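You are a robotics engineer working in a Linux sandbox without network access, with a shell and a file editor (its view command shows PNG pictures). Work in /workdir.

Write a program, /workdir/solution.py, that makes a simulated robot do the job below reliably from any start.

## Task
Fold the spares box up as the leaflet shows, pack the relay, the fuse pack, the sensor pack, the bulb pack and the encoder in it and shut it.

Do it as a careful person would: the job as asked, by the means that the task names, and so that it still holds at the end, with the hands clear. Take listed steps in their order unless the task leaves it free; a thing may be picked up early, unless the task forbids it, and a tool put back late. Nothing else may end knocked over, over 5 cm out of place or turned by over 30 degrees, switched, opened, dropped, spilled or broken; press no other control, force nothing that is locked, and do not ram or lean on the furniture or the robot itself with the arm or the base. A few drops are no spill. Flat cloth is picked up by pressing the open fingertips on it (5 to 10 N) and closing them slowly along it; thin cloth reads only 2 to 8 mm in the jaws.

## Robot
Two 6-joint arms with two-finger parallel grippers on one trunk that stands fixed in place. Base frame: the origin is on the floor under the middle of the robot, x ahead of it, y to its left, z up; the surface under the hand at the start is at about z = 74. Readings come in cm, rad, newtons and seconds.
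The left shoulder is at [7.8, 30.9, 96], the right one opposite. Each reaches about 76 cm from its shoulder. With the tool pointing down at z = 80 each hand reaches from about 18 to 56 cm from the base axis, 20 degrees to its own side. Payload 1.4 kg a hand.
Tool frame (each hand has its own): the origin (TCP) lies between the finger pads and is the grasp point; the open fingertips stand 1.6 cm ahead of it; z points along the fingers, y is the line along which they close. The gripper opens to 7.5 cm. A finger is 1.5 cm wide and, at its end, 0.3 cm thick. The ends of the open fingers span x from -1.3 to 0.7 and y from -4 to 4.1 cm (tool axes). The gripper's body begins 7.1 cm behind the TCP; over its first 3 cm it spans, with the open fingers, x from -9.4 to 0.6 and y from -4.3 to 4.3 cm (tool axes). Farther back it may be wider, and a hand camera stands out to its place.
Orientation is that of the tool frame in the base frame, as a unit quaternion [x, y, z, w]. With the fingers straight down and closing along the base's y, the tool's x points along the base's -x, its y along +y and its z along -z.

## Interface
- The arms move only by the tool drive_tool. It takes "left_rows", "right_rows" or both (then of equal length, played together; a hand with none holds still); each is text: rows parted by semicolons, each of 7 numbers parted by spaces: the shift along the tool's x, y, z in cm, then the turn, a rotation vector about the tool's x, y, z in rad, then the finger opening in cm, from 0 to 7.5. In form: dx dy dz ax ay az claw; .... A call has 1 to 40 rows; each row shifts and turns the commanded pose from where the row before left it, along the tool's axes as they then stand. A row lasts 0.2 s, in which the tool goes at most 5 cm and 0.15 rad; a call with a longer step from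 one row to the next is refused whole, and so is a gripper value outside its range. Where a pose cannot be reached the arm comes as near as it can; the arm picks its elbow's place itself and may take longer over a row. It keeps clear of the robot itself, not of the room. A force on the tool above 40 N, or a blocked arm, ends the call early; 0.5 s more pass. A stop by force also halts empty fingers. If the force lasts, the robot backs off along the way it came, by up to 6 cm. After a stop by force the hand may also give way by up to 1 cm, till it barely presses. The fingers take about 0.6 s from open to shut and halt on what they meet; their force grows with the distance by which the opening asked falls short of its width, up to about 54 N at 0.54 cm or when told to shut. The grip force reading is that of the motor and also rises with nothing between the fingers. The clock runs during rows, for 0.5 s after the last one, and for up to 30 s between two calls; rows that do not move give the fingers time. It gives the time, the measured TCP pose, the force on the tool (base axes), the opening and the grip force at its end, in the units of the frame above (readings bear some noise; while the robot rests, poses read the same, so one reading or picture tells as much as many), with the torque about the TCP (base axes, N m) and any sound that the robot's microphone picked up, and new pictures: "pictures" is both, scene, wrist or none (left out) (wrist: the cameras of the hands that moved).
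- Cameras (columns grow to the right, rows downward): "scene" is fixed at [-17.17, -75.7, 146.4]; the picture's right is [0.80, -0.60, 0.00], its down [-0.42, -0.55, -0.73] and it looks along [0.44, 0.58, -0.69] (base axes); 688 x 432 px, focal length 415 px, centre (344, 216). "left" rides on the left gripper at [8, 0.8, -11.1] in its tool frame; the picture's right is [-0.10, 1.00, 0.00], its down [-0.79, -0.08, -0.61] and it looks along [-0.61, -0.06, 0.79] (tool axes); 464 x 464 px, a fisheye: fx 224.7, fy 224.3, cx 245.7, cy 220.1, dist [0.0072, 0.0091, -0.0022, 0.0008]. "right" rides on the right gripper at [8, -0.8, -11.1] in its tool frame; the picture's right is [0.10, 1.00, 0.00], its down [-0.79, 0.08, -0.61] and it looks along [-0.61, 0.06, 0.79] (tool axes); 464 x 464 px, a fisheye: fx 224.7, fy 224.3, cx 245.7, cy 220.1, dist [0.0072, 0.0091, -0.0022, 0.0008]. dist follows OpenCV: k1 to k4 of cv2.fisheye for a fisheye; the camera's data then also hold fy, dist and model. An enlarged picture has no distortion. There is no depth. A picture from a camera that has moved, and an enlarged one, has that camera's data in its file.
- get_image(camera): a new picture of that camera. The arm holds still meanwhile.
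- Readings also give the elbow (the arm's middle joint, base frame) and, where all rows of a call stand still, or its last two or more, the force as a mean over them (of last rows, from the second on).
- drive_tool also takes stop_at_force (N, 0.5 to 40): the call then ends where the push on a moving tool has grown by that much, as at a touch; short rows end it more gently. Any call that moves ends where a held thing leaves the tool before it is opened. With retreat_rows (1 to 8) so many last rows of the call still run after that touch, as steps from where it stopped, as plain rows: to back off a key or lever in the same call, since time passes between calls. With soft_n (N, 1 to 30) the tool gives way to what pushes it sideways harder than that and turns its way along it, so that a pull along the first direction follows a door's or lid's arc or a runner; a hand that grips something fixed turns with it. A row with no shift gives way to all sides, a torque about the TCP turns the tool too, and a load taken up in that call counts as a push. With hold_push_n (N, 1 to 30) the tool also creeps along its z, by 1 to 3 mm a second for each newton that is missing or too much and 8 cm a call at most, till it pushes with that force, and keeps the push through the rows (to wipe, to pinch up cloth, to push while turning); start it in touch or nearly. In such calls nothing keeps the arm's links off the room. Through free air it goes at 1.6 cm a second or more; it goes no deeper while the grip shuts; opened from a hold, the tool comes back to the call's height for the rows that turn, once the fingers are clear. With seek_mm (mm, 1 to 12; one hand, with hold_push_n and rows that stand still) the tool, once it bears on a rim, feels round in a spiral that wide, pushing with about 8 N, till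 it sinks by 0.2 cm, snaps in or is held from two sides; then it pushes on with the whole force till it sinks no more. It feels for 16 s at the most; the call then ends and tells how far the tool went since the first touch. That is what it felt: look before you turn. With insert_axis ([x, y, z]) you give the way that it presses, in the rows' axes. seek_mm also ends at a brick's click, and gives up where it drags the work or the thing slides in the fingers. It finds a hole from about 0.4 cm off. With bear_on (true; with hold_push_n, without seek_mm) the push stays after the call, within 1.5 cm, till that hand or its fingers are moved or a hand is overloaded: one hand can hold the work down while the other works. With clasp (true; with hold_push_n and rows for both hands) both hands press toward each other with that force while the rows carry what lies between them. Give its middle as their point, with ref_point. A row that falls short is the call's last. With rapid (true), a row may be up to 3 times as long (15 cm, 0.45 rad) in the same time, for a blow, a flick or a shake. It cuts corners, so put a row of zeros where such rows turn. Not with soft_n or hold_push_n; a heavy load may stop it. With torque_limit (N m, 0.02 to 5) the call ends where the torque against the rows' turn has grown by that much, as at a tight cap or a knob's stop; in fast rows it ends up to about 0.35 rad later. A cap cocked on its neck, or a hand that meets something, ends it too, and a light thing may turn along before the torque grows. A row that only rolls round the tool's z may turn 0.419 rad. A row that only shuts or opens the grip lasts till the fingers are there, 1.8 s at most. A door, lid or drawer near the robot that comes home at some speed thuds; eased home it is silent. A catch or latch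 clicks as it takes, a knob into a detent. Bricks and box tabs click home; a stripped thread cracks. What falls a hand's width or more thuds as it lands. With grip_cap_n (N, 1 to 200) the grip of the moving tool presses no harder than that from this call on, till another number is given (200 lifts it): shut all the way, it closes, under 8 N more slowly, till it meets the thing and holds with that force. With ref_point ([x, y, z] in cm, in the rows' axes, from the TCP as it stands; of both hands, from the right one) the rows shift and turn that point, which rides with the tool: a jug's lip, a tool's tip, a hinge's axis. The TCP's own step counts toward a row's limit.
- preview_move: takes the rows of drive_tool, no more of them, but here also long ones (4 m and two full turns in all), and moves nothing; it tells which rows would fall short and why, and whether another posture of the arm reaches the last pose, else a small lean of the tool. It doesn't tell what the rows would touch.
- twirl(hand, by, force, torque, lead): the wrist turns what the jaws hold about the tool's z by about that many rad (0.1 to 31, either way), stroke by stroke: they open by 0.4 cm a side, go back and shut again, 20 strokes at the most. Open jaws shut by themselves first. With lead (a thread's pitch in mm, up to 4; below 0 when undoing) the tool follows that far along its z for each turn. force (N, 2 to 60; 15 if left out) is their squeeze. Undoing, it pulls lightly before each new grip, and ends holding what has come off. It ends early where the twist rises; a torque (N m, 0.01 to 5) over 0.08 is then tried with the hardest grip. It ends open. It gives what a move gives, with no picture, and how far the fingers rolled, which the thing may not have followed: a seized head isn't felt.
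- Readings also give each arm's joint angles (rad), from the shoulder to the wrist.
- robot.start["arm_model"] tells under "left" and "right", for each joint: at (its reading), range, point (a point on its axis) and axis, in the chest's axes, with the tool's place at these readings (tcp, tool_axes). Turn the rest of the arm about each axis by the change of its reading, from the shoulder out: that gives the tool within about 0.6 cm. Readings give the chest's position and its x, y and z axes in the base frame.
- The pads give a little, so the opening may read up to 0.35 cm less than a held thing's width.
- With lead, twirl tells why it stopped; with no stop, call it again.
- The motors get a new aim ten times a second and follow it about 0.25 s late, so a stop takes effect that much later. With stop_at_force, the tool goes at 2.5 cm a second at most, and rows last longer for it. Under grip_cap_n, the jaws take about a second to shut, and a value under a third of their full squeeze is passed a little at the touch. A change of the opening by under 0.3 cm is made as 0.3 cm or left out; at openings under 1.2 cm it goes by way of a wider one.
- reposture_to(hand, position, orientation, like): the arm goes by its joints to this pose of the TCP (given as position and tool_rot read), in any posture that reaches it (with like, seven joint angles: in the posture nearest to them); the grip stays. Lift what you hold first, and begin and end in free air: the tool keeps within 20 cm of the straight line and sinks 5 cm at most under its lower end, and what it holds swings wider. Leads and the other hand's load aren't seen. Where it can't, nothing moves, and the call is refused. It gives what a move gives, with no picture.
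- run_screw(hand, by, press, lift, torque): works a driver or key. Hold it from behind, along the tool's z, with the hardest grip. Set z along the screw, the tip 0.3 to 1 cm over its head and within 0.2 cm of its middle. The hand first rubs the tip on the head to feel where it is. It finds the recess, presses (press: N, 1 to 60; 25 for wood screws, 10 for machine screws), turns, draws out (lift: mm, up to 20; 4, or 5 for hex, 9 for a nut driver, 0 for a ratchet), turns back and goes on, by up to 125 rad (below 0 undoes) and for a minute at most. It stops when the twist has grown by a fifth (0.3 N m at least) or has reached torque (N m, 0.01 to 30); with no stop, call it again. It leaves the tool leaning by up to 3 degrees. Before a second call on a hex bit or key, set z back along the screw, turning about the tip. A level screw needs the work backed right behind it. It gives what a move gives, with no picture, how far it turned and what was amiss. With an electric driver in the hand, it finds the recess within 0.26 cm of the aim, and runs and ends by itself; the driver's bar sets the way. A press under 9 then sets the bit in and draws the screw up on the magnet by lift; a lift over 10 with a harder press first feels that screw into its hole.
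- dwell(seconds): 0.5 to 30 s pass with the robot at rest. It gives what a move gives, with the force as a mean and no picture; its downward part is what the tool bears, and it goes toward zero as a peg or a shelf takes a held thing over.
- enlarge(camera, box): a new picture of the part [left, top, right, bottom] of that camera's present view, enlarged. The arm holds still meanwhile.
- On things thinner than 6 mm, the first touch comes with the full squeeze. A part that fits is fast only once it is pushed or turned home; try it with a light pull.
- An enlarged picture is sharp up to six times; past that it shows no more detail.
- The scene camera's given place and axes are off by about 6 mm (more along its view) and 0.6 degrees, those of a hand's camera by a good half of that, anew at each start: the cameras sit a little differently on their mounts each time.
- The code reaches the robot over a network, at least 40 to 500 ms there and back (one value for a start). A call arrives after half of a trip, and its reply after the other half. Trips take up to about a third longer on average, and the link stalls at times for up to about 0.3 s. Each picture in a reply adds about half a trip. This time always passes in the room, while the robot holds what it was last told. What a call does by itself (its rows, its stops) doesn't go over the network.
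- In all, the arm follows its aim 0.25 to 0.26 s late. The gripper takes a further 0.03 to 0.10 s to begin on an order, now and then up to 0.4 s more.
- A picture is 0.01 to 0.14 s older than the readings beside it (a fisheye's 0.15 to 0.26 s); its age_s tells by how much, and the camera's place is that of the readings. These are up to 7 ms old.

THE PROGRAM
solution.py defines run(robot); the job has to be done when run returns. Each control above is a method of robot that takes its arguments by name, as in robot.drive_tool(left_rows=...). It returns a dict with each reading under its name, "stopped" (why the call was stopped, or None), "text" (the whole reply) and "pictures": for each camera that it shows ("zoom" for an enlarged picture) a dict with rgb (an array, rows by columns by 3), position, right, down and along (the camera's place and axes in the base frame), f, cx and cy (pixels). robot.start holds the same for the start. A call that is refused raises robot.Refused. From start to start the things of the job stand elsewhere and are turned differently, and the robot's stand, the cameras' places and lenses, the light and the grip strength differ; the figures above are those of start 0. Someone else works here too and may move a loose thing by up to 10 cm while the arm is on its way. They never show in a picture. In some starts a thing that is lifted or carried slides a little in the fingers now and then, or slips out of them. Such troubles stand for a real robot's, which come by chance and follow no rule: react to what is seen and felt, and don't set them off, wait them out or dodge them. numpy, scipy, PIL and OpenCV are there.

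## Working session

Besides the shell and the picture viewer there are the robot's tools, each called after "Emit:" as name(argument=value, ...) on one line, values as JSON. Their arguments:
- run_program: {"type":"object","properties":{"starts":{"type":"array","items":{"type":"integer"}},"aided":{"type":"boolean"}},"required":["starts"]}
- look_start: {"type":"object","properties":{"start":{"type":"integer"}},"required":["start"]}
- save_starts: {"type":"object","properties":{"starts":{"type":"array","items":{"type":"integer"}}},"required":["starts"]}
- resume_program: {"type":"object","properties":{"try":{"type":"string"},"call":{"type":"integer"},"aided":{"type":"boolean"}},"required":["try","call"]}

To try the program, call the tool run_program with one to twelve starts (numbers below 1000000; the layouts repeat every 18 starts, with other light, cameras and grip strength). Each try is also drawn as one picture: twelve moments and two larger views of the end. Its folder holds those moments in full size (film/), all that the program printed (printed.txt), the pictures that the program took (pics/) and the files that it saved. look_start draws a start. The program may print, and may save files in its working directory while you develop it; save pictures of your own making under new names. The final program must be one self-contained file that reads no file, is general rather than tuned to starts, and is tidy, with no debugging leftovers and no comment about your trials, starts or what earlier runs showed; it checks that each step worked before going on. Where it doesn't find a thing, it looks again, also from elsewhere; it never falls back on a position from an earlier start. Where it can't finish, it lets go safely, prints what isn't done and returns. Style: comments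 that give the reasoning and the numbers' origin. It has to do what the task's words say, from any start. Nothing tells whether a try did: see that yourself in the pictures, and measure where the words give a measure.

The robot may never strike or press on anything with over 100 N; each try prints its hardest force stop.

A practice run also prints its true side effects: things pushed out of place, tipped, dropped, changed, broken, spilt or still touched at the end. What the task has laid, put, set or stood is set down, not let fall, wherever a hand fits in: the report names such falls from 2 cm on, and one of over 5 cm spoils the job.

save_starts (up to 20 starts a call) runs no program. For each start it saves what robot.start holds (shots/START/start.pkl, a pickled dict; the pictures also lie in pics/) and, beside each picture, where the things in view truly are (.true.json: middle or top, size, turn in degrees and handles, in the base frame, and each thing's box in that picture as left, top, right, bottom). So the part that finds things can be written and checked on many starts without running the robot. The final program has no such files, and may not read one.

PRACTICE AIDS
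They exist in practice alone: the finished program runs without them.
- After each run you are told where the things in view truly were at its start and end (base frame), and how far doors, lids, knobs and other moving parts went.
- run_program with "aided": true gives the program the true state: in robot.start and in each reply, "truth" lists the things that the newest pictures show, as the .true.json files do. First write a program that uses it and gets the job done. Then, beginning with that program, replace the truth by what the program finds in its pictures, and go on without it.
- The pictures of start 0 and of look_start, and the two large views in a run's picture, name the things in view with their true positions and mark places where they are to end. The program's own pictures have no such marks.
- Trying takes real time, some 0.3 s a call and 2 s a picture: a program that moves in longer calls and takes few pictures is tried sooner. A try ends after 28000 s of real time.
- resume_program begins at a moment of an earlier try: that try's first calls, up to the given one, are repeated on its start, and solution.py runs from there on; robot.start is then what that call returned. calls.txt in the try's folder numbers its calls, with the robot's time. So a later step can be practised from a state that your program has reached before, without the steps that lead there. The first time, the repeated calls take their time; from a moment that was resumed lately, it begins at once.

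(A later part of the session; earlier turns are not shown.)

```bash
cd /workdir && cat src/j_job.py
```

```text
# ---------------------------------------------------------------------------------------------------- the job
# A crease that has been bent to some angle springs back to 55 % of what that angle exceeds 14 degrees by, or to 64 %
# if it was held there this long (s). So a wall has to go to about 150 degrees to stand upright by itself.
SETTING = 10
EARS = ["left back ear", "right back ear", "left front ear", "right front ear"]


class Job:
    def __init__(self, robot):
        self.hands = Hands(robot)
        self.planner = Planner(self.hands)
        self.packed = {}                   # the items in the box, by name, with their poses in its frame
        self.tried = None                  # the key of the way that was chosen last

    @property
    def box(self):
        return self.hands.box

    def until(self, done, step, review, tries=6):
        """Repeats a step till it is done. When it fails, the hands draw back, `review` looks how things stand, and the
        way that failed counts as dearer from then on."""
        while not done():
            try:
                step()
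            except Failed as failure:
                print("   FAILED", failure)  # dbg
                tries -= 1
                if not tries:
                    raise
                self.planner.spurned[self.tried] += 1
                self.hands.withdraw()
                review()

    # ------------------------------------------------------------------------------------------------ looking
    def look(self, h, ranges={}, slack=1.5, rival=None, sure=True):
        """Corrects the box's place, and the angles of the named creases within their ranges, from the hand's picture;
        or takes the angles of `rival`, if they fit better. Returns the view if the box's edges agree with the result
        and, if it has to be `sure`, with no other."""
        view = self.hands.picture(h)
        for slack, least in ((slack, 25), (10, 50)):       # somebody may have moved the box by 10 cm
            box, free = search(view, self.box, slack, ranges), ranges
            if rival:
                other = search(view, self.box.bent(rival), slack, {})
                box, free = max((box, free), (other, {}), key=lambda fit: view.agreement(fit[0], True))
            # Creases that were never touched are flat; the others, and the ears of a standing wall, may have given a little.
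            touched = abs(box.angles) + np.isin(NAMES, EARS) * box.angles[PARENT] > 1
            box, points, bad = refine(view, box, .1, np.where(np.isin(NAMES, ",".join(free).split(",")), 20, np.where(touched, 2, .01)))
            if points and len(points[0]) > least + bad:
                if sure and not decided(view, box, free):
                    return None
                self.hands.box = box
                return view
        return None

    def inspect(self, ranges={}, rival=None, eye=(0, 2, 27)):
        """Looks at the box from a viewpoint near `eye`, and from others if that shows nothing for sure."""
        used, points = [], apply(self.box.base, [(x, y, 3) for x in (-11, 11) for y in (-11, 0, 14)])
        for names, ends in ranges.items():                 # the panels in question count most, wherever they may stand
            name = names.split(",")[-1]
            corners = np.insert(OUTLINE[NAMES.index(name)], 2, 0, 1)
            points = np.vstack([points] + [self.box.bent(dict.fromkeys(names.split(","), a)).point(name, corners) for a in ends])
        for sure in (True, True, False, False):
            h = self.hands.vantage(points, apply(self.box.base, eye), used)
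            view = h and self.look(h, ranges, 3, rival, sure)
            if view:
                return self.notice(view)
            used += [self.hands.arm[h].camera(self.hands.joints(h))[:3, 3]] if h else []
            if not sure:
                ranges = {**{n: (40, 93) for n in SIDES if 40 < self.box[n] and self.box["front"] < 80}, **ranges}
        raise Failed("the box can't be made out")

    def sight(self, views, item, reach=np.inf, least=1.3, anywhere=False):
        """Corrects the item's place if the views show it within `reach` of where it was. Only at first may it be among
        what the map takes for things that have to stay."""
        room, others = self.hands.room, [other.T[:3, 3] for other in self.hands.loose if other is not item]
        others += [apply(self.box.base, other.T[:3, 3]) for other in self.packed.values()]
        T = find_item(views, item.name, lambda p: (norm(p - item.T[:3, 3]) < reach and lookup(room.inland, p) > -1 and
                                                   (anywhere or lookup(room.to_things, p) > 0) and all(norm(p - o) > 2.5 for o in others)), least)
        if T is not None:                  # of the headings that look alike, the one nearest to the old one is kept
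            change = wrapped(2 * (heading(T) - heading(item.T))) / 2 * (item.name != "encoder")
            item.T = pose(turn(Z, heading(item.T) + change), T[:3, 3])
        return T is not None

    def notice(self, view):
        """Keeps track of loose items that happen to be in plain sight, since somebody may move them."""
        for item in self.hands.loose:
            before = item.T
            if norm(before[:3, 3] - view.T[:3, 3]) < 45 and self.sight([view], item, 12, 1.45):
                if norm(item.T[:3, 3] - before[:3, 3]) < 2 or np.isfinite(self.box.hit(view.T[:3, 3], unit(item.T[None, :3, 3] - view.T[:3, 3]))).any():
                    item.T = before

    def seek(self, item, anywhere=False):
        """Looks for an item from over its last place, and then all over the table. Returns the views."""
        hands, last, views = self.hands, item.T[:3, 3], []
        places = GRID[10::36, 10::36].reshape(-1, 3)
        places = places[lookup(hands.room.inland, places) > 3]
        for place in [last, last, *places[np.argsort(norm(places - last))]]:
            h = hands.vantage(place + 7 * np.array([X, -X, Y, -Y]), place + 26 * Z, [view.T[:3, 3] for view in views])
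            views += [hands.picture(h)] if h else []
            if h and self.sight(views[-1:], item, least=1.3 if anywhere or item.name == "encoder" else 1.1, anywhere=anywhere):
                return views
        raise Failed("the %s is not in sight" % item.name)

    def take_stock(self):
        hands = self.hands
        views = survey(hands)
        for name in SIZES:
            item = Item(name, pose(p=apply(self.box.base, -20 * Y)))
            if not self.sight(views, item, anywhere=True):
                views += self.seek(item, anywhere=True)
            hands.loose.append(item)
        hands.room = Room(views, self.box, hands.loose)

    # ------------------------------------------------------------------------------------------------ getting there
    def plan(self, ways, holders=list):
        """A way for the step and one to hold the box for it. If there is no good one as things lie, the box is first
        drawn to a better place, and items that are in the way are carried off."""
        hands, planner = self.hands, self.planner
        for final in (False, False, False, True):
            choices = ways(), holders()
            here = planner.choose(*choices, self.box.base[None], litter=hands.litter())
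            # A way with upright hands, well inside their reach, costs about 3, and so does such a holder.
            safe = here and planner.footing(self.box.base) > planner.FOOTING
            if final or safe and here.cost < 4.5 + 3 * bool(here.holder):
                break
            bases, effort, grip = planner.places()
            there = planner.choose(*choices, bases, effort, allowed=lambda place: not place or grip(place))
            if not there or safe and here.cost < there.cost + 1:
                break
            goal, drawer = bases[there.place], grip(there.place) if there.place else None
            print("  plan: here %s there %.1f" % (here and round(here.cost, 1), there.cost), there.way.key)  # dbg
            self.clear([(w, goal) for w in (there.way, there.holder, drawer) if w] + [(drawer, self.box.base)] * bool(drawer),
                       planner.sweep(goal) if drawer else NOTHING)
            if drawer:
                self.draw(drawer, goal)
        if not here:
            raise Failed("the hands can't get to the box")
        self.tried = here.way.key
        print(here.way.key, here.holder and here.holder.key, "cost %.1f" % here.cost)  # dbg
        return here.way, here.holder

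    def hover(self, way, base, claw=None, alone=False):
        """Takes the hand to the first pose of its way. Tells whether that was far."""
        hands, h = self.hands, way.hand
        goal, claw = hands.arm[h].solve(base @ way.poses[0]), way.openings[0] if claw is None else claw
        far = norm(goal - hands.joints(h))
        if far > .05 or abs(claw - hands.claw[h]) > .1:
            hands.travel(h, goal, claw, alone, **{} if hands.carrier else {"grip_cap_n": 200})
        return far > .45

    def approach(self, way, second=None):
        """Brings the hand over its work, and the other hand over the `second` way's, and makes sure by a look that
        the box is still where these ways fit."""
        hands, ways = self.hands, [way, second] if second else [way]
        for again in (False, True):
            if not second:
                hands.park(OTHER[way.hand])
            far = [self.hover(w, self.box.base, alone=w is second) for w in ways]
            if again or not any(far):
                return
            before, view = self.box.base, self.look(way.hand) or second and self.look(second.hand)
            self.notice(view) if view else self.inspect()
            if any(np.isinf(self.planner.costs([w], self.box.base[None], 0)) or self.planner.gap(w, self.box.base, hands.litter()) < -.8 for w in ways):
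                raise Failed("the box or an item has been moved")
            if view and norm(self.box.base[:3, 3] - before[:3, 3]) < 1.5:
                return

    def bear(self, h, T, point, force, aside=np.zeros(3)):
        """Sets the hand down on the card before it pushes: the aim for a push lies well to one side of the spot.
        Returns the force that it bears with."""
        # The force is reckoned from the motors, so friction and a fast ramp can take it to the robot's limit of 40 N.
        for share in (1, .8, .65):
            push = np.outer([0, 0, .3, 1], aside) - np.outer([2, 2, .6 * force, force], share * Z)
            if not self.hands.follow(h, [T] * 4, push=(push, point), step=1.2):
                return share * force
        raise Failed("the %s hand can't bear on the card" % h)

    def grasp(self, way):
        """Comes down astride a wall and shuts on it."""
        self.hands.settle(way.hand, self.box.base @ way.poses[1])
        self.hands.follow(way.hand, self.box.base @ blend(way.poses[1], way.poses[2], [.3, .6, 1, 1]), [3.5, 2, 0, 0], still=2)
        if not .1 < self.hands.opening(way.hand) < (1.5 if way.name == "front" else .7):
            raise Failed("the %s is not between the fingers" % way.name)

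    def let_go(self, way):
        self.hands.follow(way.hand, self.box.base @ way.poses[::-1], way.openings[::-1], step=3)

    def draw(self, way, goal):
        """Draws the box to `goal` by one of its walls, held 0.4 cm high so that the hand can't press it on the table."""
        hands, h, self.tried = self.hands, way.hand, way.key
        print("draw", way.key, goal[:2, 3], "%.0f" % heading(goal))  # dbg
        before = self.box.base
        self.approach(way)
        base = self.box.base
        if norm(base[:3, 3] - before[:3, 3]) > 2 or cdist(hands.litter()[:, :2], self.planner.sweep(goal)[len(FACE):, :2]).min(initial=9) < .3:
            raise Failed("the box or an item has been moved")
        self.grasp(way)
        if not hands.follow(h, raised(blend(base, goal, np.linspace(0, 1, 7)) @ way.poses[2], .4), step=1.5):
            hands.settle(h, goal @ way.poses[2])
        hands.box = Box(hands.pose(h) @ inv(way.poses[2]), self.box.angles).flat()
        hands.follow(h, self.box.base @ way.poses[[2, 1, 0]], [1.5, 5, 5], step=2.5)
        self.look(h, slack=3) or self.inspect()

    def both(self, ways, holders):
        """Plans a step for two hands, brings them to their places, and holds the box down with one of them."""
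        hands = self.hands
        way, holder = self.plan(ways, holders)
        if holder is None:
            self.approach(way)
            return way, holder
        self.approach(holder, way)
        if isinstance(holder, Hold):
            self.grasp(holder)
            self.bear(holder.hand, self.box.base @ holder.poses[2], TIP, holder.force)
        else:
            # On the narrow top of the front wall, a push toward the lid keeps the fingers from sliding off outward.
            high = holder.stands[0, 2] > 1
            hands.settle(holder.hand, self.box.base @ raised(holder.poses[1], 1), within=.15 if high else .4)
            self.bear(holder.hand, self.box.base @ raised(holder.poses[1], -.2), holder.point, holder.force, 2.5 * high * self.box.base[:3, 1])
            print("     holder at", apply(inv(self.box.base) @ hands.pose(holder.hand), holder.point))  # dbg
        self.look(way.hand)
        return way, holder

    def shove(self, way, first, last, stride, most, tries=4):
        """Pushes along the way's path against a crease. The arm yields by about 1 cm for every 2 N, so it goes by
        strides, and after each the push is corrected, by `most` N at most, for what the fingertip is off. Returns the
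        angle that the tip has got to."""
        hands, h, base = self.hands, way.hand, self.box.base
        tips = apply(base @ way.path, way.points)
        goal, reached, forward, aside = first, first, 0.0, np.zeros(3)
        for _ in range(3 * (last - first) // stride + tries):
            part = np.r_[goal + 3:min(reached + stride, last):3, max(goal, min(reached + stride, last))]
            goal, ahead = part[-1], rotate(base, way.ahead[part])
            push = rotate(base, way.pushes[part]) + forward * ahead + aside
            if hands.follow(h, base @ way.path[part], way.claws[part], (push, way.points[part]), step=1.5):
                raise Failed("the %s hand was stopped at the %s" % (h, way.name))
            tip = apply(hands.pose(h), way.points[goal])
            reached = max(reached, norm(tips[:goal + 1] - tip).argmin())
            lag, off = (tips[goal] - tip) @ ahead[-1], tips[reached] - tip
            off -= off @ ahead[-1] * ahead[-1]
            forward, aside = np.clip(forward + 1.2 * lag, -5, most), np.clip(aside + off, -4, 4)
            print("    goal %.0f at %.0f lag %.1f off" % (way.angles[goal], way.angles[reached], lag), (tip - tips[goal]) @ base[:3, :3], "fw %.1f op %.1f g%.0f" % (forward, hands.opening(h), hands.now[h + "_gripper_force"]))  # dbg
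            if goal == last and lag < .3:
                break
        return way.angles[reached]
< truncated lines 248-407 >
        rolled = dict.fromkeys(FRONT[:3] + SIDES + EARS[2:], 90)
        review = lambda: self.inspect({"front": (0, 72), "top,inner": (0, 66)}, rolled, (0, -8, 26))

        def once():
            if self.box["front"] < 80:
                if self.box["front"] + self.box["top,inner"] < 19:     # a slight bend lets a finger under the strip's edge
                    self.fold(["top"], 23, 0, (-1, 0, 1), (49, 42))
                self.roll()
            elif len(presses) % 2 == 0:
                way, _ = self.both(lambda: combinations(Hold, name=["front"], station=[-2, 0, 2], force=[18.0], **Astride.CHOICES), list)
                presses.append(way)
                self.grasp(way)
                self.rock(way)
            else:
                presses.append(self.seat())
                self.planner.spurned[self.tried] += 1
            review()
            if self.box["front"] < 80:
                raise Failed("the front wall springs open")

        self.until(lambda: self.box["front"] >= 80 and (hands.clicks >= 2 or len(presses) > 5), once, review, 8)

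    # ------------------------------------------------------------------------------------------------ the items
    def carry(self, item, way, turned, goal, boxed=False):
        """Takes the item up and sets it down at `goal`, which moves along with the box if `boxed`."""
        hands, h, self.tried = self.hands, way.hand, way.key
        print("carry", item.name, way.key, item.T[:2, 3], "->", goal[:2, 3])  # dbg
        before = item.T
        hands.park(OTHER[h])
        self.hover(way, before @ turned)
        if not self.sight([hands.picture(h)], item, 13, 1.1):
            self.seek(item)
            hands.park(OTHER[h])
        source = item.T @ turned
        print("   seen off by", (inv(before) @ item.T)[:2, 3], "%.0f" % heading(inv(before) @ item.T), hands.robot.item(item))  # dbg
        if np.isinf(self.planner.costs([way], source[None], -3)) or self.planner.gap(way, source, hands.litter(item), self.box) < -.5:
            raise Failed("the %s has been moved" % item.name)
        if norm(hands.pose(h)[:3, 3] - (source @ way.poses[0])[:3, 3]) > 2.5:
            self.hover(way, source)
        hands.settle(h, source @ way.poses[1])
        hands.follow(h, source @ way.poses[2], push=(-Z, TIP), step=1.5)
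        if apply(hands.pose(h), TIP)[2] > apply(source @ way.poses[2], TIP)[2] + 1:
            raise Failed("a finger has landed on the %s" % item.name)
        hands.play(h, hands.aim[h], 0, still=1, grip_cap_n=20)
        width = hands.opening(h)
        print("   width %.2f" % width, "tip", apply(inv(source) @ hands.pose(h), TIP))  # dbg
        hands.loose.remove(item)
        hands.carrier = h
        try:
            held = lambda: hands.opening(h) > 1.2
            if held():
                hands.follow(h, source @ way.poses[[1, 0]], step=2.5)
            if held():
                self.hover(way, goal, 0)
            if held() and boxed:
                slot = inv(self.box.base) @ goal
                self.look(h)
                goal = self.box.base @ slot
            if held():
                hands.settle(h, goal @ way.poses[1], within=.3)
                hands.follow(h, raised(goal @ way.poses[2], -.1), push=(-2 * Z, TIP), step=1.5)
            if not held():
                raise Failed("the %s is not in the fingers" % item.name)
            if apply(hands.pose(h), TIP)[2] > apply(goal @ way.poses[2], TIP)[2] + 1.5:
                raise Failed("the %s has met something on its way down" % item.name)
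            hands.play(h, hands.aim[h], hands.opening(h) + 1.1, still=2)
            hands.carrier = None
        finally:
            under = hands.pose(h) @ inv(way.poses[2])
            item.T = pose(turn(Z, heading(under)), [*under[:2, 3], TABLE])
            hands.loose.append(item)
        hands.follow(h, goal @ way.poses[[1, 0]], step=2.5)
        hands.play(h, hands.aim[h], OPEN, grip_cap_n=200)
        if not self.sight([hands.picture(h)], item, 4, 1.1):
            self.seek(item)
        print("   put off by", (inv(goal) @ item.T)[:2, 3], hands.robot.item(item))  # dbg

    def rake(self, item):
        hands = self.hands
        cloud = np.vstack([self.box.cloud(), hands.litter(item)])
        # It goes 9 cm, best toward x = 42, the middle of the hands' reach, and to where there is room round it.
        shifts = 9 * turn(Z, np.arange(0, 360, 20.0))[:, 0]
        path = apply(item.T, shifts * np.array([.5, 1])[:, None, None])
        room = np.minimum(hands.room.gap(path), cKDTree(cloud).query(path)[0]) - item.size[0] / 2
        worth = np.minimum(room[1], 5) - abs(path[1, :, 0] - 42)
        ways = (way for k in np.argsort(-worth) if room[:, k].min() > 1
                for way in self.planner.ranked(combinations(Rake, hands.arm, item, shifts[k], **Rake.CHOICES), item.T, 2))
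        way = next((way for way in ways if self.planner.gap(way, item.T, hands.litter(item), self.box) > 0), None)
        if way is None:
            raise Failed("the %s is out of reach" % item.name)
        h, self.tried, before = way.hand, way.key, item.T
        print("rake", item.name, way.key, item.T[:2, 3])  # dbg
        hands.park(OTHER[h])
        self.hover(way, item.T)
        self.sight([hands.picture(h)], item, 13, 1.1)
        if norm(item.T[:3, 3] - before[:3, 3]) > 3:
            raise Failed("the %s has been moved" % item.name)
        before = item.T
        print("   ", hands.robot.item(item))  # dbg
        hands.settle(h, before @ raised(way.poses[1], 1.2))
        self.bear(h, before @ way.poses[1], way.point, way.force)
        hands.follow(h, before @ blend(way.poses[1], way.poses[2], [.25, .5, .75, 1]), push=(-way.force * Z, way.point), step=1)
        hands.follow(h, before @ way.poses[2:], step=2)
        item.T = before @ pose(p=way.shift)
        self.sight([hands.picture(h)], item, 13, 1.1) or self.seek(item)
        print("   ", hands.robot.item(item))  # dbg
        if norm(item.T[:3, 3] - before[:3, 3]) < 2:
            raise Failed("the %s does not come along" % item.name)

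    def clear(self, uses, ground):
        """Carries items off that lie on this ground, or in the way of the hands in these uses (way, place of the box)."""
        balls = [self.hands.arm[way.hand].balls(self.hands.arm[way.hand].solve(base @ way.poses), way.openings) for way, base in uses]
        centres = np.vstack([ground] + [c.reshape(-1, 3) for c, _ in balls])
        radii = np.concatenate([np.ones(len(ground))] + [np.tile(r, len(c)) for c, r in balls])
        zone = centres[centres[:, 2] - radii < TABLE + 4]
        todo = lambda: [item for item in self.hands.loose if (cdist(item.cloud(), centres) - radii).min() < 1]
        moving = []

        def once():
            for item in todo():
                goals, free = self.planner.spots(item, zone)
                found = self.planner.transfer(item, goals, np.maximum(18 - free, 0) / 4)
                if found:
                    moving.append(item)
                    return self.carry(item, *found)
            for item in todo():
                item.bother += 3
            raise Failed("the %s can't be got out of the way" % todo()[0].name)

        self.until(lambda: not todo() or len(moving) > 8, once, lambda: self.seek(moving[-1]) if moving else None, 3)

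    def slots(self, item):
        """The free ones of six places in the box, as poses in its frame. Items lie lengthwise from its front to its
        back, clear of where the lid's flap (y below -6.2) and its wings come down."""
        poses = pose(turn(Z, [[90], [-90]]), [(x, y, CARD / 2) for x in (-5, 0, 5) for y in (item.size[0] / 2 - 5.7, 6.9 - item.size[0] / 2)]).reshape(-1, 4, 4)
        taken = np.vstack([other.cloud() for other in self.packed.values()] + [apply(inv(self.box.base), self.hands.litter(item))])
        return poses[[cdist(apply(T, item.points)[:, :2], taken[:, :2]).min(initial=9) > .8 for T in poses]]

    def inside(self, item):
        return (abs(apply(inv(self.box.base), item.cloud())[:, :2] - (0, .7)) < (9.3, 7.7)).all()

    def stow(self, item):
        item.T = inv(self.box.base) @ item.T
        self.hands.loose.remove(item)
        self.packed[item.name] = item

    def pack(self):
        hands, planner, moving = self.hands, self.planner, []

        def once():
            moving.append(hands.loose[0])
            if len(moving) > 25:
                raise Failed("the %s does not get into the box" % moving[-1].name)
            for item in sorted(hands.loose, key=lambda item: -item.size[0]):
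                found = planner.transfer(item, self.box.base @ self.slots(item), boxed=True)
                if found:
                    moving[-1] = item
                    self.carry(item, *found, boxed=True)
                    if not self.inside(item):
                        raise Failed("the %s does not lie in the box" % item.name)
                    return self.stow(item)
                if self.inside(item):          # it has slipped into the box, to where no grip fits
                    return self.stow(item)
            # No grip suits both an item and the box: the item goes by way of a place where one does, or is raked to one.
            item = moving[-1]
            found = planner.by_way(item, self.box.base @ self.slots(item))
            self.carry(item, *found) if found else self.rake(item)

        self.until(lambda: not hands.loose, once, lambda: (self.inspect(), self.seek(moving[-1])), 10)

    # ------------------------------------------------------------------------------------------------ the lid
    def edge(self):
        """Where the middle of the lid's front edge is, in the box's frame."""
        return apply(inv(self.box.base), self.box.point("lid", PIVOT[NAMES.index("flap")]))

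    def raise_lid(self):
        """Leaves the lid's edge high enough for a finger to get under it, with the hand clear of the table."""
        hands, review = self.hands, lambda: self.inspect({"back": (0, 45)}, eye=(14, 10, 26))

        def once():
            way, holder = self.both(lambda: combinations(Raise, self.box, name=["flap", "right wing", "left wing"], station=[-2, 0, 2], **Astride.CHOICES),
                                    lambda: self.planner.grips(force=16.0, height=2.9, stations=(-4, -2)))
            h, base = way.hand, self.box.base
            self.grasp(way)
            self.shove(way, 0, len(way.path) - 1, 12, 8)
            hands.wait(SETTING)
            hands.follow(h, base @ way.rest, step=1.5)
            here = hands.pose(h)
            hands.follow(h, [here, here, here @ pose(p=-7 * Z)], [3, 5, 5], step=2)
            hands.box = self.box.bent({"back": 22})
            self.let_go(holder)
            review()
            if self.edge()[2] < 4.8:
                raise Failed("the lid does not stay up")

        self.until(lambda: self.edge()[2] >= 4.8, once, review)

    def shutting(self):
        """The ways to shut the lid, and to hold the box for that by the top of its front wall."""
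        ways = lambda: combinations(Shut, self.box, station=[-2.5, 0, 2.5], tilt=[-42, -34, -26], **Astride.CHOICES)
        return ways, lambda: self.pins([(x, -7.82, 4.85) for x in (-2.5, 0, 2.5)], 10) if ways()[0].shared else []

    def tuck(self, way):
        """The outer finger presses the lid down lightly while the inner one pushes the flap in, step by step, till
        the lid drops: then the flap is behind the front wall."""
        hands, h, base = self.hands, way.hand, self.box.base
        hands.follow(h, base @ [way.tuck(way.NEAR + 1, 6.6), way.tuck(way.NEAR + 2, 5.9)], [6.6, 5.9], step=1, still=1, grip_cap_n=8)
        for opening, force in ((5.9, 1), (5.55, 3), (5.2, 4), (4.85, 5), (4.5, 5), (4.15, 5), (3.8, 6)):
            hands.follow(h, base @ way.tuck(way.LANDS, opening), opening, (-force * Z, way.finger(opening, 1)), step=1, still=1)
            self.tell(way, "tuck %.1f" % opening)  # dbg
            if apply(inv(base) @ hands.pose(h), way.finger(hands.opening(h), 1))[2] < way.tips[np.searchsorted(way.angles, way.LANDS), 2] - .3:
                break
        else:
            raise Failed("the lid's flap does not go in")
        opening = hands.opening(h) + 1.2
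        hands.follow(h, base @ way.tuck(80, opening), opening, (-3 * Z, way.finger(opening, 1)), step=1)
        for lid, force in ((84, 2), (90, 2), (90, 6)):
            hands.follow(h, base @ way.path[np.searchsorted(way.angles, lid)], OPEN, (-force * Z, way.finger(OPEN, 1)), step=1, still=1)
            self.tell(way, "pressed %d" % force)  # dbg
        hands.wait(3)
        hands.follow(h, base @ [raised(way.path[-1], up) for up in (0, 2, 8)], step=1.5, grip_cap_n=200)

    def shut(self):
        hands, shut = self.hands, lambda: self.edge()[1] < -6 and self.edge()[2] < 5.9
        review = lambda: self.inspect({"back": (10, 92), "lid": (0, 92)}, {"back": 90, "lid": 90}, (15, -6, 24))

        def once():
            way, holder = self.both(*self.shutting())
            h, (alone, near) = way.hand, np.searchsorted(way.angles, [way.ALONE, way.NEAR])
            if holder:
                self.push_up(way)
                self.shove(way, way.bent, alone, 12, 3)
                hands.box = self.box.bent({"back": 90, "lid": way.ALONE, EARS[0]: 90, EARS[1]: 90})
                self.let_go(holder)
                hands.follow(holder.hand, self.box.base @ holder.poses[0] @ pose(p=-6 * Z), step=3)
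                hands.travel(holder.hand, PARKED[holder.hand], alone=True)
                self.look(h, {"lid": (35, 65)}, 2)
                self.shove(way, alone, near, 6, 3, tries=1)
                hands.box = self.box.bent({"lid": way.NEAR})
            for _ in range(2):
                self.look(h, {"lid": (55, 80)}, 1)
                hands.settle(h, self.box.base @ way.tuck(way.NEAR, OPEN), within=.2)
            self.tell(way, "tilted")  # dbg
            self.tuck(way)
            hands.box = self.box.bent({"back": 90, "lid": 90})
            review()
            if not shut():
                raise Failed("the lid does not stay shut")

        self.until(shut, once, review)

    def steps(self):
        """The leaflet's steps in their order, with the packing before the last."""
        return [("finding the blank and the items", self.take_stock),
                ("folding the sides up", lambda: self.fold(SIDES, 80, 149)),
                ("turning the ears in", self.fold_ears),
                ("raising the front wall and locking it over the ears", self.close_front),
                ("folding the lid's wings and flap up", lambda: self.fold(["right wing", "left wing", "flap"], 83, 156)),
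                ("raising the lid", self.raise_lid),
                # With the box already where the lid can be shut, it need not be drawn about full.
                ("packing the items", lambda: (self.plan(*self.shutting()), self.pack())),
                ("shutting the lid", self.shut)]
```

```bash
cd /workdir && cat src/i_plan.py src/k_main.py
```

```text
# ---------------------------------------------------------------------------------------------------- planning
Plan = namedtuple("Plan", "way holder place cost")


class Planner:
    """Chooses among the ways to do a step, and among the places that the box or an item could be taken to."""
    FOOTING = 4.5                      # a step may shift the box by some cm, so its weight keeps this far from the table's edge

    def __init__(self, hands):
        self.hands, self.spurned = hands, Counter()      # how often each way has failed, by its key

    def costs(self, ways, bases, margin=5):
        """[way, place]: low for a plain way with stiff postures, far from the joints' stops and near where the arm is;
        infinite if it comes within `margin` degrees of a stop, meets the room, can't push hard enough or would bear on air."""
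        table, chunk = np.full((len(ways), len(bases)), np.inf), 1 + 20000 // max(len(bases), 1)
        for h, arm in self.hands.arm.items():
            own = [k for k, way in enumerate(ways) if way.hand == h]
            for some in (np.array(own[k:k + chunk]) for k in range(0, len(own), chunk)):
                poses, stands, force, least = (np.array([getattr(ways[k], name) for k in some]) for name in ("poses", "stands", "force", "least"))
                cost = np.array([ways[k].cost + 1.5 * self.spurned[ways[k].key] for k in some])
                w, b = np.nonzero((lookup(self.hands.room.inland, apply(bases[:, None], stands[:, None])) > 1).all(-1))
                for key in (1, -2):                      # two key poses rule out most pairs
                    fits = arm.room(arm.solve(bases[b] @ poses[w, key])) > margin
                    w, b = w[fits], b[fits]
                    fits = (self.hands.room.gap(apply((bases[b] @ poses[w, key])[:, None], PALM[:, :3])) > PALM[:, 3]).all(1)
                    w, b = w[fits], b[fits]
                q = arm.solve(bases[b, None] @ poses[w])
                room, soft = arm.room(q).min(1), arm.softness(q[:, 1:]).max(1)
                total = cost[w] + 10 / np.maximum(room, 4) + (soft * force[w] / 10) ** 2 + .2 * norm(q[:, 0] - self.hands.joints(h))
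                table[some[w], b] = np.where((room > margin) & (soft * least[w] < arm.LEAD), total, np.inf)
        return table

    def ranked(self, ways, base, margin=5):
        """The ways that are possible at this place, cheapest first."""
        costs = self.costs(ways, base[None], margin)[:, 0]
        return [ways[k] for k in np.argsort(costs) if costs[k] < np.inf]

    def postures(self, way, base):
        """The way's postures and openings, and its aims too: the robot keeps those off itself, and a push puts them
        some cm aside."""
        arm = self.hands.arm[way.hand]
        q = arm.solve(base @ way.poses)
        return np.vstack([q, q + arm.give(q, -way.force * Z, TIP)]), np.tile(way.openings, 2)

    def gap(self, way, base, litter=NOTHING, box=None):
        """The least room that a way leaves to the room, the litter, the box (at `base` unless given) and the joints' stops."""
        arm, (q, openings) = self.hands.arm[way.hand], self.postures(way, base)
        cloud = np.vstack([(box or Box(base, self.hands.box.angles)).cloud(way.ignores), litter])
        centres, radii = arm.balls(q, openings)
        return min((to_platform(centres) - radii).min() - 1, (np.minimum(q - arm.low, arm.high - q).min() - .02) * 20,
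                   self.hands.clearance(way.hand, q[:len(q) // 2], way.openings, cloud[cloud[:, 2] > TABLE + .6], tips=False).min())

    def mate(self, way, holders, costs, base, litter, spare):
        """The number of the cheapest holder that keeps 1.5 cm from the working arm, and off the panels that it moves.
        Holders that don't fit at this place at all get an infinite cost."""
        arm, fit = self.hands.arm[OTHER[way.hand]], [k for k in np.argsort(costs) if costs[k] < np.inf and holders[k].hand != way.hand]
        centres, radii = self.hands.arm[way.hand].balls(*(part[:way.shared] for part in self.postures(way, base)))
        centres, radii = centres.reshape(-1, 3), np.tile(radii + 1.2 + spare, len(centres))
        gap = lambda c, r, centres, radii: (cdist(c.reshape(-1, 3), centres) - radii).min(1).reshape(c.shape[:-1]) - r
        still = list(itertools.compress(NAMES, ~CARRIES[NAMES.index(way.name)]))
        swept = np.vstack([Box(base, self.hands.box.angles).bent(angles).cloud(still) for angles in way.sweeps] + [np.zeros(3)])
        for first in range(0, min(len(fit), 600), 100):
            some = np.array(fit[first:first + 100])
            c, r = arm.balls(arm.solve(base @ np.array([holders[k].poses[-1] for k in some])), 0)
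            free = gap(c, r, centres, radii).min(1) > 0
            for k in some[free][gap(c[free], r, swept, 0).min(1, initial=np.inf) > 0][:12]:
                if self.gap(holders[k], base, litter) < spare:
                    costs[k] = np.inf
                    continue
                balls = arm.balls(*self.postures(holders[k], base))
                if gap(*balls, centres, radii).min() > 0 and (not way.shared or gap(*balls, swept, 0).min() > 0):
                    return k
        return None

    def choose(self, ways, holders, bases, effort=0, litter=NOTHING, allowed=lambda place: True):
        """The best way and place, with a way for the other hand to hold the box if `holders` are given. A place that
        the box is yet to be drawn to has to leave more room, since the box won't get there exactly."""
        margin, spare = (5, .3) if len(bases) == 1 else (8, .7)
        own, second = self.costs(ways, bases, margin) + effort, {}
        rank = own.copy()
        if holders:                        # a sample of the holders tells roughly how well each place can be held
            some = holders[::1 + len(holders) * len(bases) // 200000]
            rough = self.costs(some, bases, margin)
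            for h in HANDS:
                rank[[w.hand == h for w in ways]] += rough[[w.hand != h for w in some]].min(0, initial=np.inf)
        budget = 2500
        while budget > 0 and np.isfinite(rank.min(initial=np.inf)):
            w, b = np.unravel_index(rank.argmin(), rank.shape)
            rank[w, b], budget = np.inf, budget - 1
            rank[w] += .05                 # so that one hopeless way, or place, doesn't use up all the tries
            rank[:, b] += .02
            if self.gap(ways[w], bases[b], litter) < spare:
                continue
            if not allowed(b):
                rank[:, b] = np.inf
                continue
            if not holders:
                return Plan(ways[w], None, b, own[w, b])
            if b not in second:
                second[b] = self.costs(holders, bases[b:b + 1], margin)[:, 0]
            k = self.mate(ways[w], holders, second[b], bases[b], litter, spare)
            if k is not None:
                return Plan(ways[w], holders[k], b, own[w, b] + second[b][k])
            budget -= 20
            rank[w] += .15
        return None

    def grips(self, walls=SIDES, force=0.0, height=2.2, stations=(-3, 0, 3)):
        return combinations(Hold, name=[n for n in walls if self.hands.box[n] > 50], hand=HANDS, station=stations, sign=[1, -1],
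                            lean=[-36, -24, -12, 0, 12, 24, 36], force=[force], height=[height])

    def sweep(self, goal):
        """The ground that the box covers on its way to `goal`."""
        box = self.hands.box
        cloud = np.vstack([Box(base, box.angles).cloud() for base in blend(box.base, goal, np.linspace(0, 1, 7))])
        return cloud[cloud[:, 2] < TABLE + 5.5] * [1, 1, 0] + TABLE * Z

    def footing(self, bases):
        """How far the box's base and its centre of weight are from the table's edge, were it at these places."""
        box = self.hands.box
        return np.min([lookup(self.hands.room.inland, apply(bases, p)) for p in (np.zeros(3), apply(inv(box.base), box.cloud().mean(0)))], 0)

    def places(self):
        """Where the box can be drawn to by a standing wall, beginning with where it is: the places, the effort for
        each, and a function that gives the grip for one of them."""
        room, box = self.hands.room, self.hands.box
        grips = [way for way in self.ranked(self.grips(), box.base) if self.gap(way, box.base) > .3][:60]
        # Only while the box lies about crosswise before the robot can the hands get at all of its parts.
        steps = np.array(list(itertools.product(np.arange(26, 51, 1.5), np.arange(-27.5, 11, 2.5), range(-35, 36, 7))))
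        steps -= [*box.base[:2, 3], wrapped(2 * heading(box.base)) / 2]
        moved = lambda d: pose(turn(Z, heading(box.base) + d[:, 2]), box.base[:3, 3] + d * [1, 1, 0])
        rim, cloud = (apply(inv(box.base), p) for p in (apply(box.panels()[RIM_PANEL[::3]], RIM[::3]), box.cloud()))
        # The box's weight stays well on the table, and on its way it keeps 1.5 cm from all that has to stay.
        steps = steps[self.footing(moved(steps)) > 6]
        least = min(1.5, room.gap(apply(box.base, rim)).min())
        for part in (1, .75, .5, .25):
            steps = steps[room.gap(apply(moved(part * steps)[:, None], rim)).min(1) >= least - (part < 1) * .5]
        cost = np.maximum(self.costs(grips, moved(steps)), self.costs(grips, moved(steps / 2))) + self.costs(grips, box.base[None])
        effort = norm(steps * [1, 1, .3]) / 12 + .2 * cost.min(0, initial=np.inf) + .4 * np.maximum(9 - self.footing(moved(steps)), 0)
        low, way = cKDTree(cloud[cloud[:, 2] < 5.5] * [1, 1, 0]), inv(np.array([moved(part * steps) for part in np.linspace(1, .2, 5)]))
        for item in self.hands.loose:
            effort += item.bother * (low.query(apply(way, item.T[:3, 3]) * [1, 1, 0], distance_upper_bound=9)[0].min(0) < item.size[0] / 2 + 2)
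        keep = np.isfinite(effort)
        bases, cost = np.concatenate([box.base[None], moved(steps[keep])]), cost[:, keep]

        def grip(place):
            ends = blend(box.base, bases[place], [.5, 1])
            return next((grips[k] for k in np.argsort(cost[:, place - 1])[:8]
                         if cost[k, place - 1] < np.inf and min(self.gap(grips[k], base) for base in ends) > .5), None)

        return bases, np.r_[0 if self.footing(box.base) > self.FOOTING else np.inf, effort[keep]], grip

    def spots(self, item, zone=NOTHING):
        """Poses on the table at which an item lies clear of everything, and how far each is from the box and `zone`."""
        room, p = self.hands.room, GRID[::5, ::5].reshape(-1, 3)
        p = p[(lookup(room.inland, p) > 4) & (lookup(room.to_things, p) > 5.5) & (lookup(room.to_doubt, p) > 4) & (lookup(room.to_tall, p) > 7)]
        apart = lambda cloud: cdist(p[:, :2], cloud[:, :2]).min(1, initial=np.inf)
        free = apart(np.vstack([self.hands.box.cloud(), zone]))
        keep = (free > item.size[0] / 2 + 3) & (apart(self.hands.litter(item)) > item.size[0] / 2 + 3.5)
        return pose(turn(Z, np.arange(0, 360, 45.0)[:, None]), p[keep]).reshape(-1, 4, 4), np.tile(free[keep], 8)

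    def carries(self, item):
        return combinations(Carry, item, hand=HANDS, lengthwise=[0, 1] if item.size[1] < item.size[0] < 6 else [0],
                            lean=[-47, -40, -30, -15, 0, 15, 30, 40, 47], spare=[3, 1.6])

    def landing(self, item, way, goals, costs, boxed):
        """The number of the cheapest goal at which this grip can set the item down. In the box the fingers need room
        only to let go; on the table, to take the item again."""
        parting, litter = Carry(item, *way.key[1:-1], spare=1 if boxed else 3), self.hands.litter(item)
        return next((k for k in np.argsort(costs)[:120]
                     if costs[k] < np.inf and self.gap(parting, goals[k], litter, self.hands.box) > (-.1 if boxed else 1)), None)

    def transfer(self, item, goals, effort=0, boxed=False):
        """The best grip that can take the item up and set it down at one of the goals: the way, its turn against the
        item, and the goal. A pack that is gripped up to 18 degrees askew turns square as the fingers close."""
        box, litter, grips = self.hands.box, self.hands.litter(item), self.carries(item)
        yaws = np.arange(0, 360, 15.0) if item.name == "encoder" else np.array([0, 180, 18, -18, 162, 198.0])
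        turns = pose(turn(Z, yaws))
        up = self.costs(grips, item.T @ turns, 3) + (item.name != "encoder") * (yaws % 180 > 0)
        grips, up = list(itertools.compress(grips, np.isfinite(up).any(1))), up[np.isfinite(up).any(1)]
        down = self.costs(grips, goals, 5 if boxed else 10) + effort
        for g in np.argsort(up.min(1, initial=np.inf) + down.min(1, initial=np.inf)):
            s = next((k for k in np.argsort(up[g]) if up[g, k] < np.inf and self.gap(grips[g], item.T @ turns[k], litter, box) > .1), None)
            t = None if s is None else self.landing(item, grips[g], goals, down[g], boxed)
            if t is not None:
                return grips[g], turns[s], goals[t]
        return None

    def by_way(self, item, slots):
        """A transfer to a spot on the table from which another grip can take the item on to one of the slots."""
        grips, (goals, _) = self.carries(item), self.spots(item)
        grips = [way for way, costs in zip(grips, self.costs(grips, slots, 8)) if self.landing(item, way, slots, costs, True) is not None]
        costs = self.costs(grips, goals, 10)
        best = costs.min(0, initial=np.inf)
        good = [k for k in np.argsort(best)[:600] if self.landing(item, grips[costs[:, k].argmin()], goals[[k]], best[[k]], False) == 0] if grips else []
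        return self.transfer(item, goals[good], best[good])


def run(robot):
    job = Job(robot)
    steps = job.steps()
    try:
        while steps:
            steps[0][1]()
            steps.pop(0)
    except Failed as failure:
        print("Not done: %s; %s." % (", ".join(name for name, _ in steps), failure))
    if not steps and job.hands.clicks < 2:
        print("Not sure: the front wall's tabs were not both heard to click home.")
    job.hands.retire()
```

```bash
cd /workdir && sed -n 245,410p src/j_job.py
```

```text
            if goal == last and lag < .3:
                break
        return way.angles[reached]

    def push_up(self, way):
        """Gets a fingertip under a panel's raised edge and pushes till its wall stands."""
        h, base, rise = way.hand, self.box.base, np.r_[0:way.bent:3, way.bent]
        self.hands.settle(h, base @ raised(way.poses[1], .7), within=.25)
        push = rotate(base, way.pushes[rise])
        self.hands.follow(h, base @ way.poses[1], push=(-way.touch * Z, way.points[0]), still=1)
        self.hands.follow(h, base @ way.path[0], way.claws[0], (push[0] - way.touch * Z, way.points[0]), step=1.5, still=1)
        if way.name == "front": self.tell(way, "under")  # dbg
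        if self.hands.follow(h, base @ way.path[rise], way.claws[rise], (push, TIP), step=1.5):
            raise Failed("the %s hand was stopped at the %s wall" % (h, way.name))
        self.tell(way, "up")  # dbg

    # ------------------------------------------------------------------------------------------------ walls and ears
    def pin(self, way, force, tilt, opening, claw=None, on=-1, **options):
        """Tilts and closes the hand while its inner finger pins the card where it is. The push bears on the point
        `on`, from -1 at the inner finger to 1 at the outer one."""
        tilt, opening = np.broadcast_arrays(np.atleast_1d(tilt), opening)
        # With both tips down the push is shared; it passes to the inner one as the outer one rises.
        point = way.finger(opening, np.interp(tilt, [-2, 3], [-.6, -1]) + on + 1)
        return self.hands.follow(way.hand, self.box.base @ way.at(tilt, opening, -way.inset, -.4), opening if claw is None else claw,
                                 (-force * Z, point), step=1.2, **options)

    def lift(self, way, force):
        """A flap that lies too flat to get behind is taken up by friction: the outer pad presses on its edge with 12 N,
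        and the hand tilts and closes so that the pad follows the edge's arc."""
        hands, length, angle = self.hands, way.length, way.angle
        level, touch = -2 * (angle < 10), way.inset + length * cos(angle)
        self.pin(way, force, level, touch + .1, still=1)
        self.pin(way, force, level, touch, touch - 1, still=3, grip_cap_n=12)
        inset = np.clip(hands.opening(way.hand) + .1 - length * cos(angle), way.inset - .6, way.inset + .6)
        a = np.arange(angle + 4, 80, 4)
        x, z, up = length * cos(a) + inset, length * sin(a) - CARD / 2, length * sin(angle) - CARD / 2
        opening = np.sqrt(x * x + z * z - up * up)
        tilt = atan(z, x) - atan(up, opening)
        return self.pin(way, min(force, 24), tilt[tilt < way.tilt], opening[tilt < way.tilt], opening[tilt < way.tilt] - .9)

    def hook(self, way, force, last):
        """The outer finger closes on a raised flap till it stands, then climbs its back and bends it over to `last`."""
        a, level = np.linspace(80, last, 10), np.arange(OPEN, way.inset + .9, -.5)
        r = np.interp(a, [80, 130], [1, min(way.length - 1.3, (way.inset * sin(way.tilt) - .1) / sin(140 - way.tilt))])
        x, z = r * cos(a) + CARD * sin(a) + way.inset, r * sin(a) - CARD * cos(a) - CARD / 2
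        tilt, opening = np.minimum(np.r_[0 * level, atan(z, x)], way.tilt), np.r_[level, np.maximum(np.hypot(x, z), 1.3)]
        return self.pin(way, force, tilt, opening, on=np.interp(np.r_[0 * level, a], [135, 165], [-1, -.55]), grip_cap_n=15, still=1)

    def fold(self, names, enough, last, stations=(-5, -2.5, 0, 2.5, 5), tilts=(49, 42, 35, 28)):
        """Folds flaps up, pass by pass, till each stays at `enough` degrees. One that falls short of that again and
        again is bent farther each time, and in the end may stay a little lower."""
        hands, short = self.hands, Counter()
        creases = {name: "top,inner" if name == "top" else name for name in names}
        todo = lambda: [n for n in names if self.box[creases[n]] < enough - 2 * min(max(short[n] - 1, 0), 3)]
        ranges = lambda name: {creases[name]: (0, 30 if name == "top" else 95)}

        def once():
            way, _ = self.plan(lambda: [way for n in todo() for way in combinations(
                Fold, self.box, name=[n], station=[s * (.6 if "wing" in n else 1) for s in stations], tilt=tilts, **Astride.CHOICES)])
            h, hooks = way.hand, way.angle >= way.HOOKS
            self.approach(way)
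            hands.settle(h, self.box.base @ way.at(-2, OPEN, -way.inset, 1), within=.15)
            force = self.bear(h, self.box.base @ way.at(-2 * (way.angle < 10), OPEN, -way.inset, -.4), way.finger(OPEN, -.6), way.force)
            stopped = self.hook(way, force, last + 4 * min(short[way.name], 2)) if hooks else self.lift(way, force)
            if stopped:
                hands.play(h, hands.aim[h], OPEN, still=2)
            else:
                hands.wait(SETTING if hooks or way.name == "top" else 3)
            # The hand opens with a light hold on the card, and rises straight off it so as not to drag it along.
            along = rotate(inv(self.box.base @ way.frame), hands.pose(h)[:3, 2])
            tilt = atan(along[0], -along[2])
            if not stopped:
                self.pin(way, 10, tilt, np.linspace(hands.opening(h), OPEN, 4)[1:])
            away = [*way.at([tilt, tilt, tilt, tilt / 2], OPEN, -way.inset, [.15, 1.5, 3, 7]), way.poses[-1] if hooks else way.at(-2, OPEN, -way.inset, 7)]
            hands.follow(h, self.box.base @ away, OPEN)
            self.look(h, ranges(way.name), 3) or self.inspect(ranges(way.name))
            short[way.name] += enough - 14 < way.angle
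            if way.name in todo() and self.box[way.creases] < way.angle + 2:
                raise Failed("the %s does not stay up" % way.name)

        self.until(lambda: not todo(), once, lambda: self.inspect({k: v for n in todo() for k, v in ranges(n).items()}, eye=(0, 20 * ("flap" in names), 27)), 10)

    def pins(self, spots, force):
        return combinations(Press, self.hands.arm, self.box.base, force, spot=spots, **Press.CHOICES)

    def fold_ears(self):
        hands, todo = self.hands, lambda: [n for n in EARS if self.box[n] < 73]
        # The box is pinned by its base, or by a panel that still lies flat.
        spots = [(x, y, CARD / 2) for x in (-4, 0, 4) for y in (-4, 0, 4)] + [(0, y, CARD / 2) for y in (-10.5, 10.5, 17)]

        def once():
            way, holder = self.both(lambda: combinations(Poke, self.box, name=todo(), **Poke.CHOICES), lambda: self.pins(spots, 18))
            h, base, back = way.hand, self.box.base, np.flatnonzero(way.angles >= 63)[::-3]
            hands.settle(h, base @ way.path[0])
            self.shove(way, 0, len(way.path) - 1, 12, 8)
            hands.wait(SETTING)
            hands.follow(h, base @ way.path[back], push=(rotate(base, way.pushes[back]) * np.linspace(.6, 0, len(back))[:, None], END), step=2)
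            hands.follow(h, base @ way.poses[-1])
            self.let_go(holder)
            hands.box = self.box.bent({way.name: 82})
            self.inspect({way.name: (0, 95), NAMES[PARENT[NAMES.index(way.name)]]: (60, 93)})
            if way.name in todo():
                raise Failed("the %s does not stay in" % way.name)

        self.until(lambda: not todo(), once, lambda: self.inspect({n: (0, 95) for n in todo()}), 8)

    # ------------------------------------------------------------------------------------------------ the front
    def straighten(self, name):
        """A crease's friction holds a wall anywhere within some 7 degrees; after a pinch it stands at the upper end."""
        found = self.planner.choose(self.planner.grips([name]), [], self.box.base[None], litter=self.hands.litter())
        if found:
            self.approach(found.way)
            self.grasp(found.way)
            self.let_go(found.way)
            self.hands.box = self.box.bent({name: self.box[name] + 4})

    def rock(self, way):
        """The tabs meet the base 20 degrees early. Tilted outward, the inner pad draws the wall up and over. Upright
        again, so that it does not jam, a light grip then slides to the wall's foot and drags the tabs into their slots."""
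        hands, h, base = self.hands, way.hand, self.box.base

        def squeeze(tilt, height, down, grip):
            hands.follow(h, base @ way.at(tilt, 0, -.34, height), 0, (3 * base[:3, 1] - down * Z, TIP), step=2, still=3, grip_cap_n=grip)
            self.tell(way, "squeeze %d %.1f %d %d" % (tilt, height, down, grip))  # dbg
            if hands.opening(h) < .3:
                raise Failed("the front wall is not between the fingers")

        for stage in ((-8, 1.6, 0, 200), (0, 1.6, 0, 200), (0, .5, 20, 10), (0, .5, 20, 6), (0, .5, 14, 40), (8, .5, 14, 40)):
            if hands.clicks < 2:
                squeeze(*stage)
        squeeze(0, .8, 0, 20)
        hands.follow(h, hands.pose(h), 5, still=3)
        hands.follow(h, raised(hands.pose(h), 9), grip_cap_n=200)

    def roll(self):
        """The front ears stop the front wall at upright only if a side wall stands true, so the other hand grips one."""
        tilts = [-50] if self.box["front"] < 20 else [-50, -42, -34]       # only a flat hand gets under a low edge
        choices = (lambda: combinations(Roll, self.box, station=[-2, 0, 2], tilt=tilts, **Astride.CHOICES),
                   lambda: self.planner.grips(force=18.0))
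        self.plan(*choices)
        for name in SIDES:
            if self.box[name] < 82:
                self.straighten(name)
        way, holder = self.both(*choices)
        self.hands.clicks = 0
        self.push_up(way)
        if self.shove(way, way.bent, len(way.path) - 7, 7, 12) < 145:
            raise Failed("the inner wall does not go down")
        self.rock(way)
        self.let_go(holder)

    def seat(self):
        """Presses on the rolled wall's top till its tabs click home."""
        hands = self.hands
        way, _ = self.both(lambda: combinations(Seat, hand=HANDS, station=[-4, 0, 4], sign=[1, -1], lean=[-20, 0, 20]), list)
        hands.settle(way.hand, self.box.base @ raised(way.poses[1], 1), within=.2)
        for force in (8, 16, 24):
            if hands.clicks < 2:
                hands.follow(way.hand, [self.box.base @ raised(way.poses[1], -.3)] * 2, push=(-force * Z, TIP), step=1.2)
        self.let_go(way)

    def close_front(self):
        hands, presses = self.hands, []
        rolled = dict.fromkeys(FRONT[:3] + SIDES + EARS[2:], 90)
        review = lambda: self.inspect({"front": (0, 72), "top,inner": (0, 66)}, rolled, (0, -8, 26))
```

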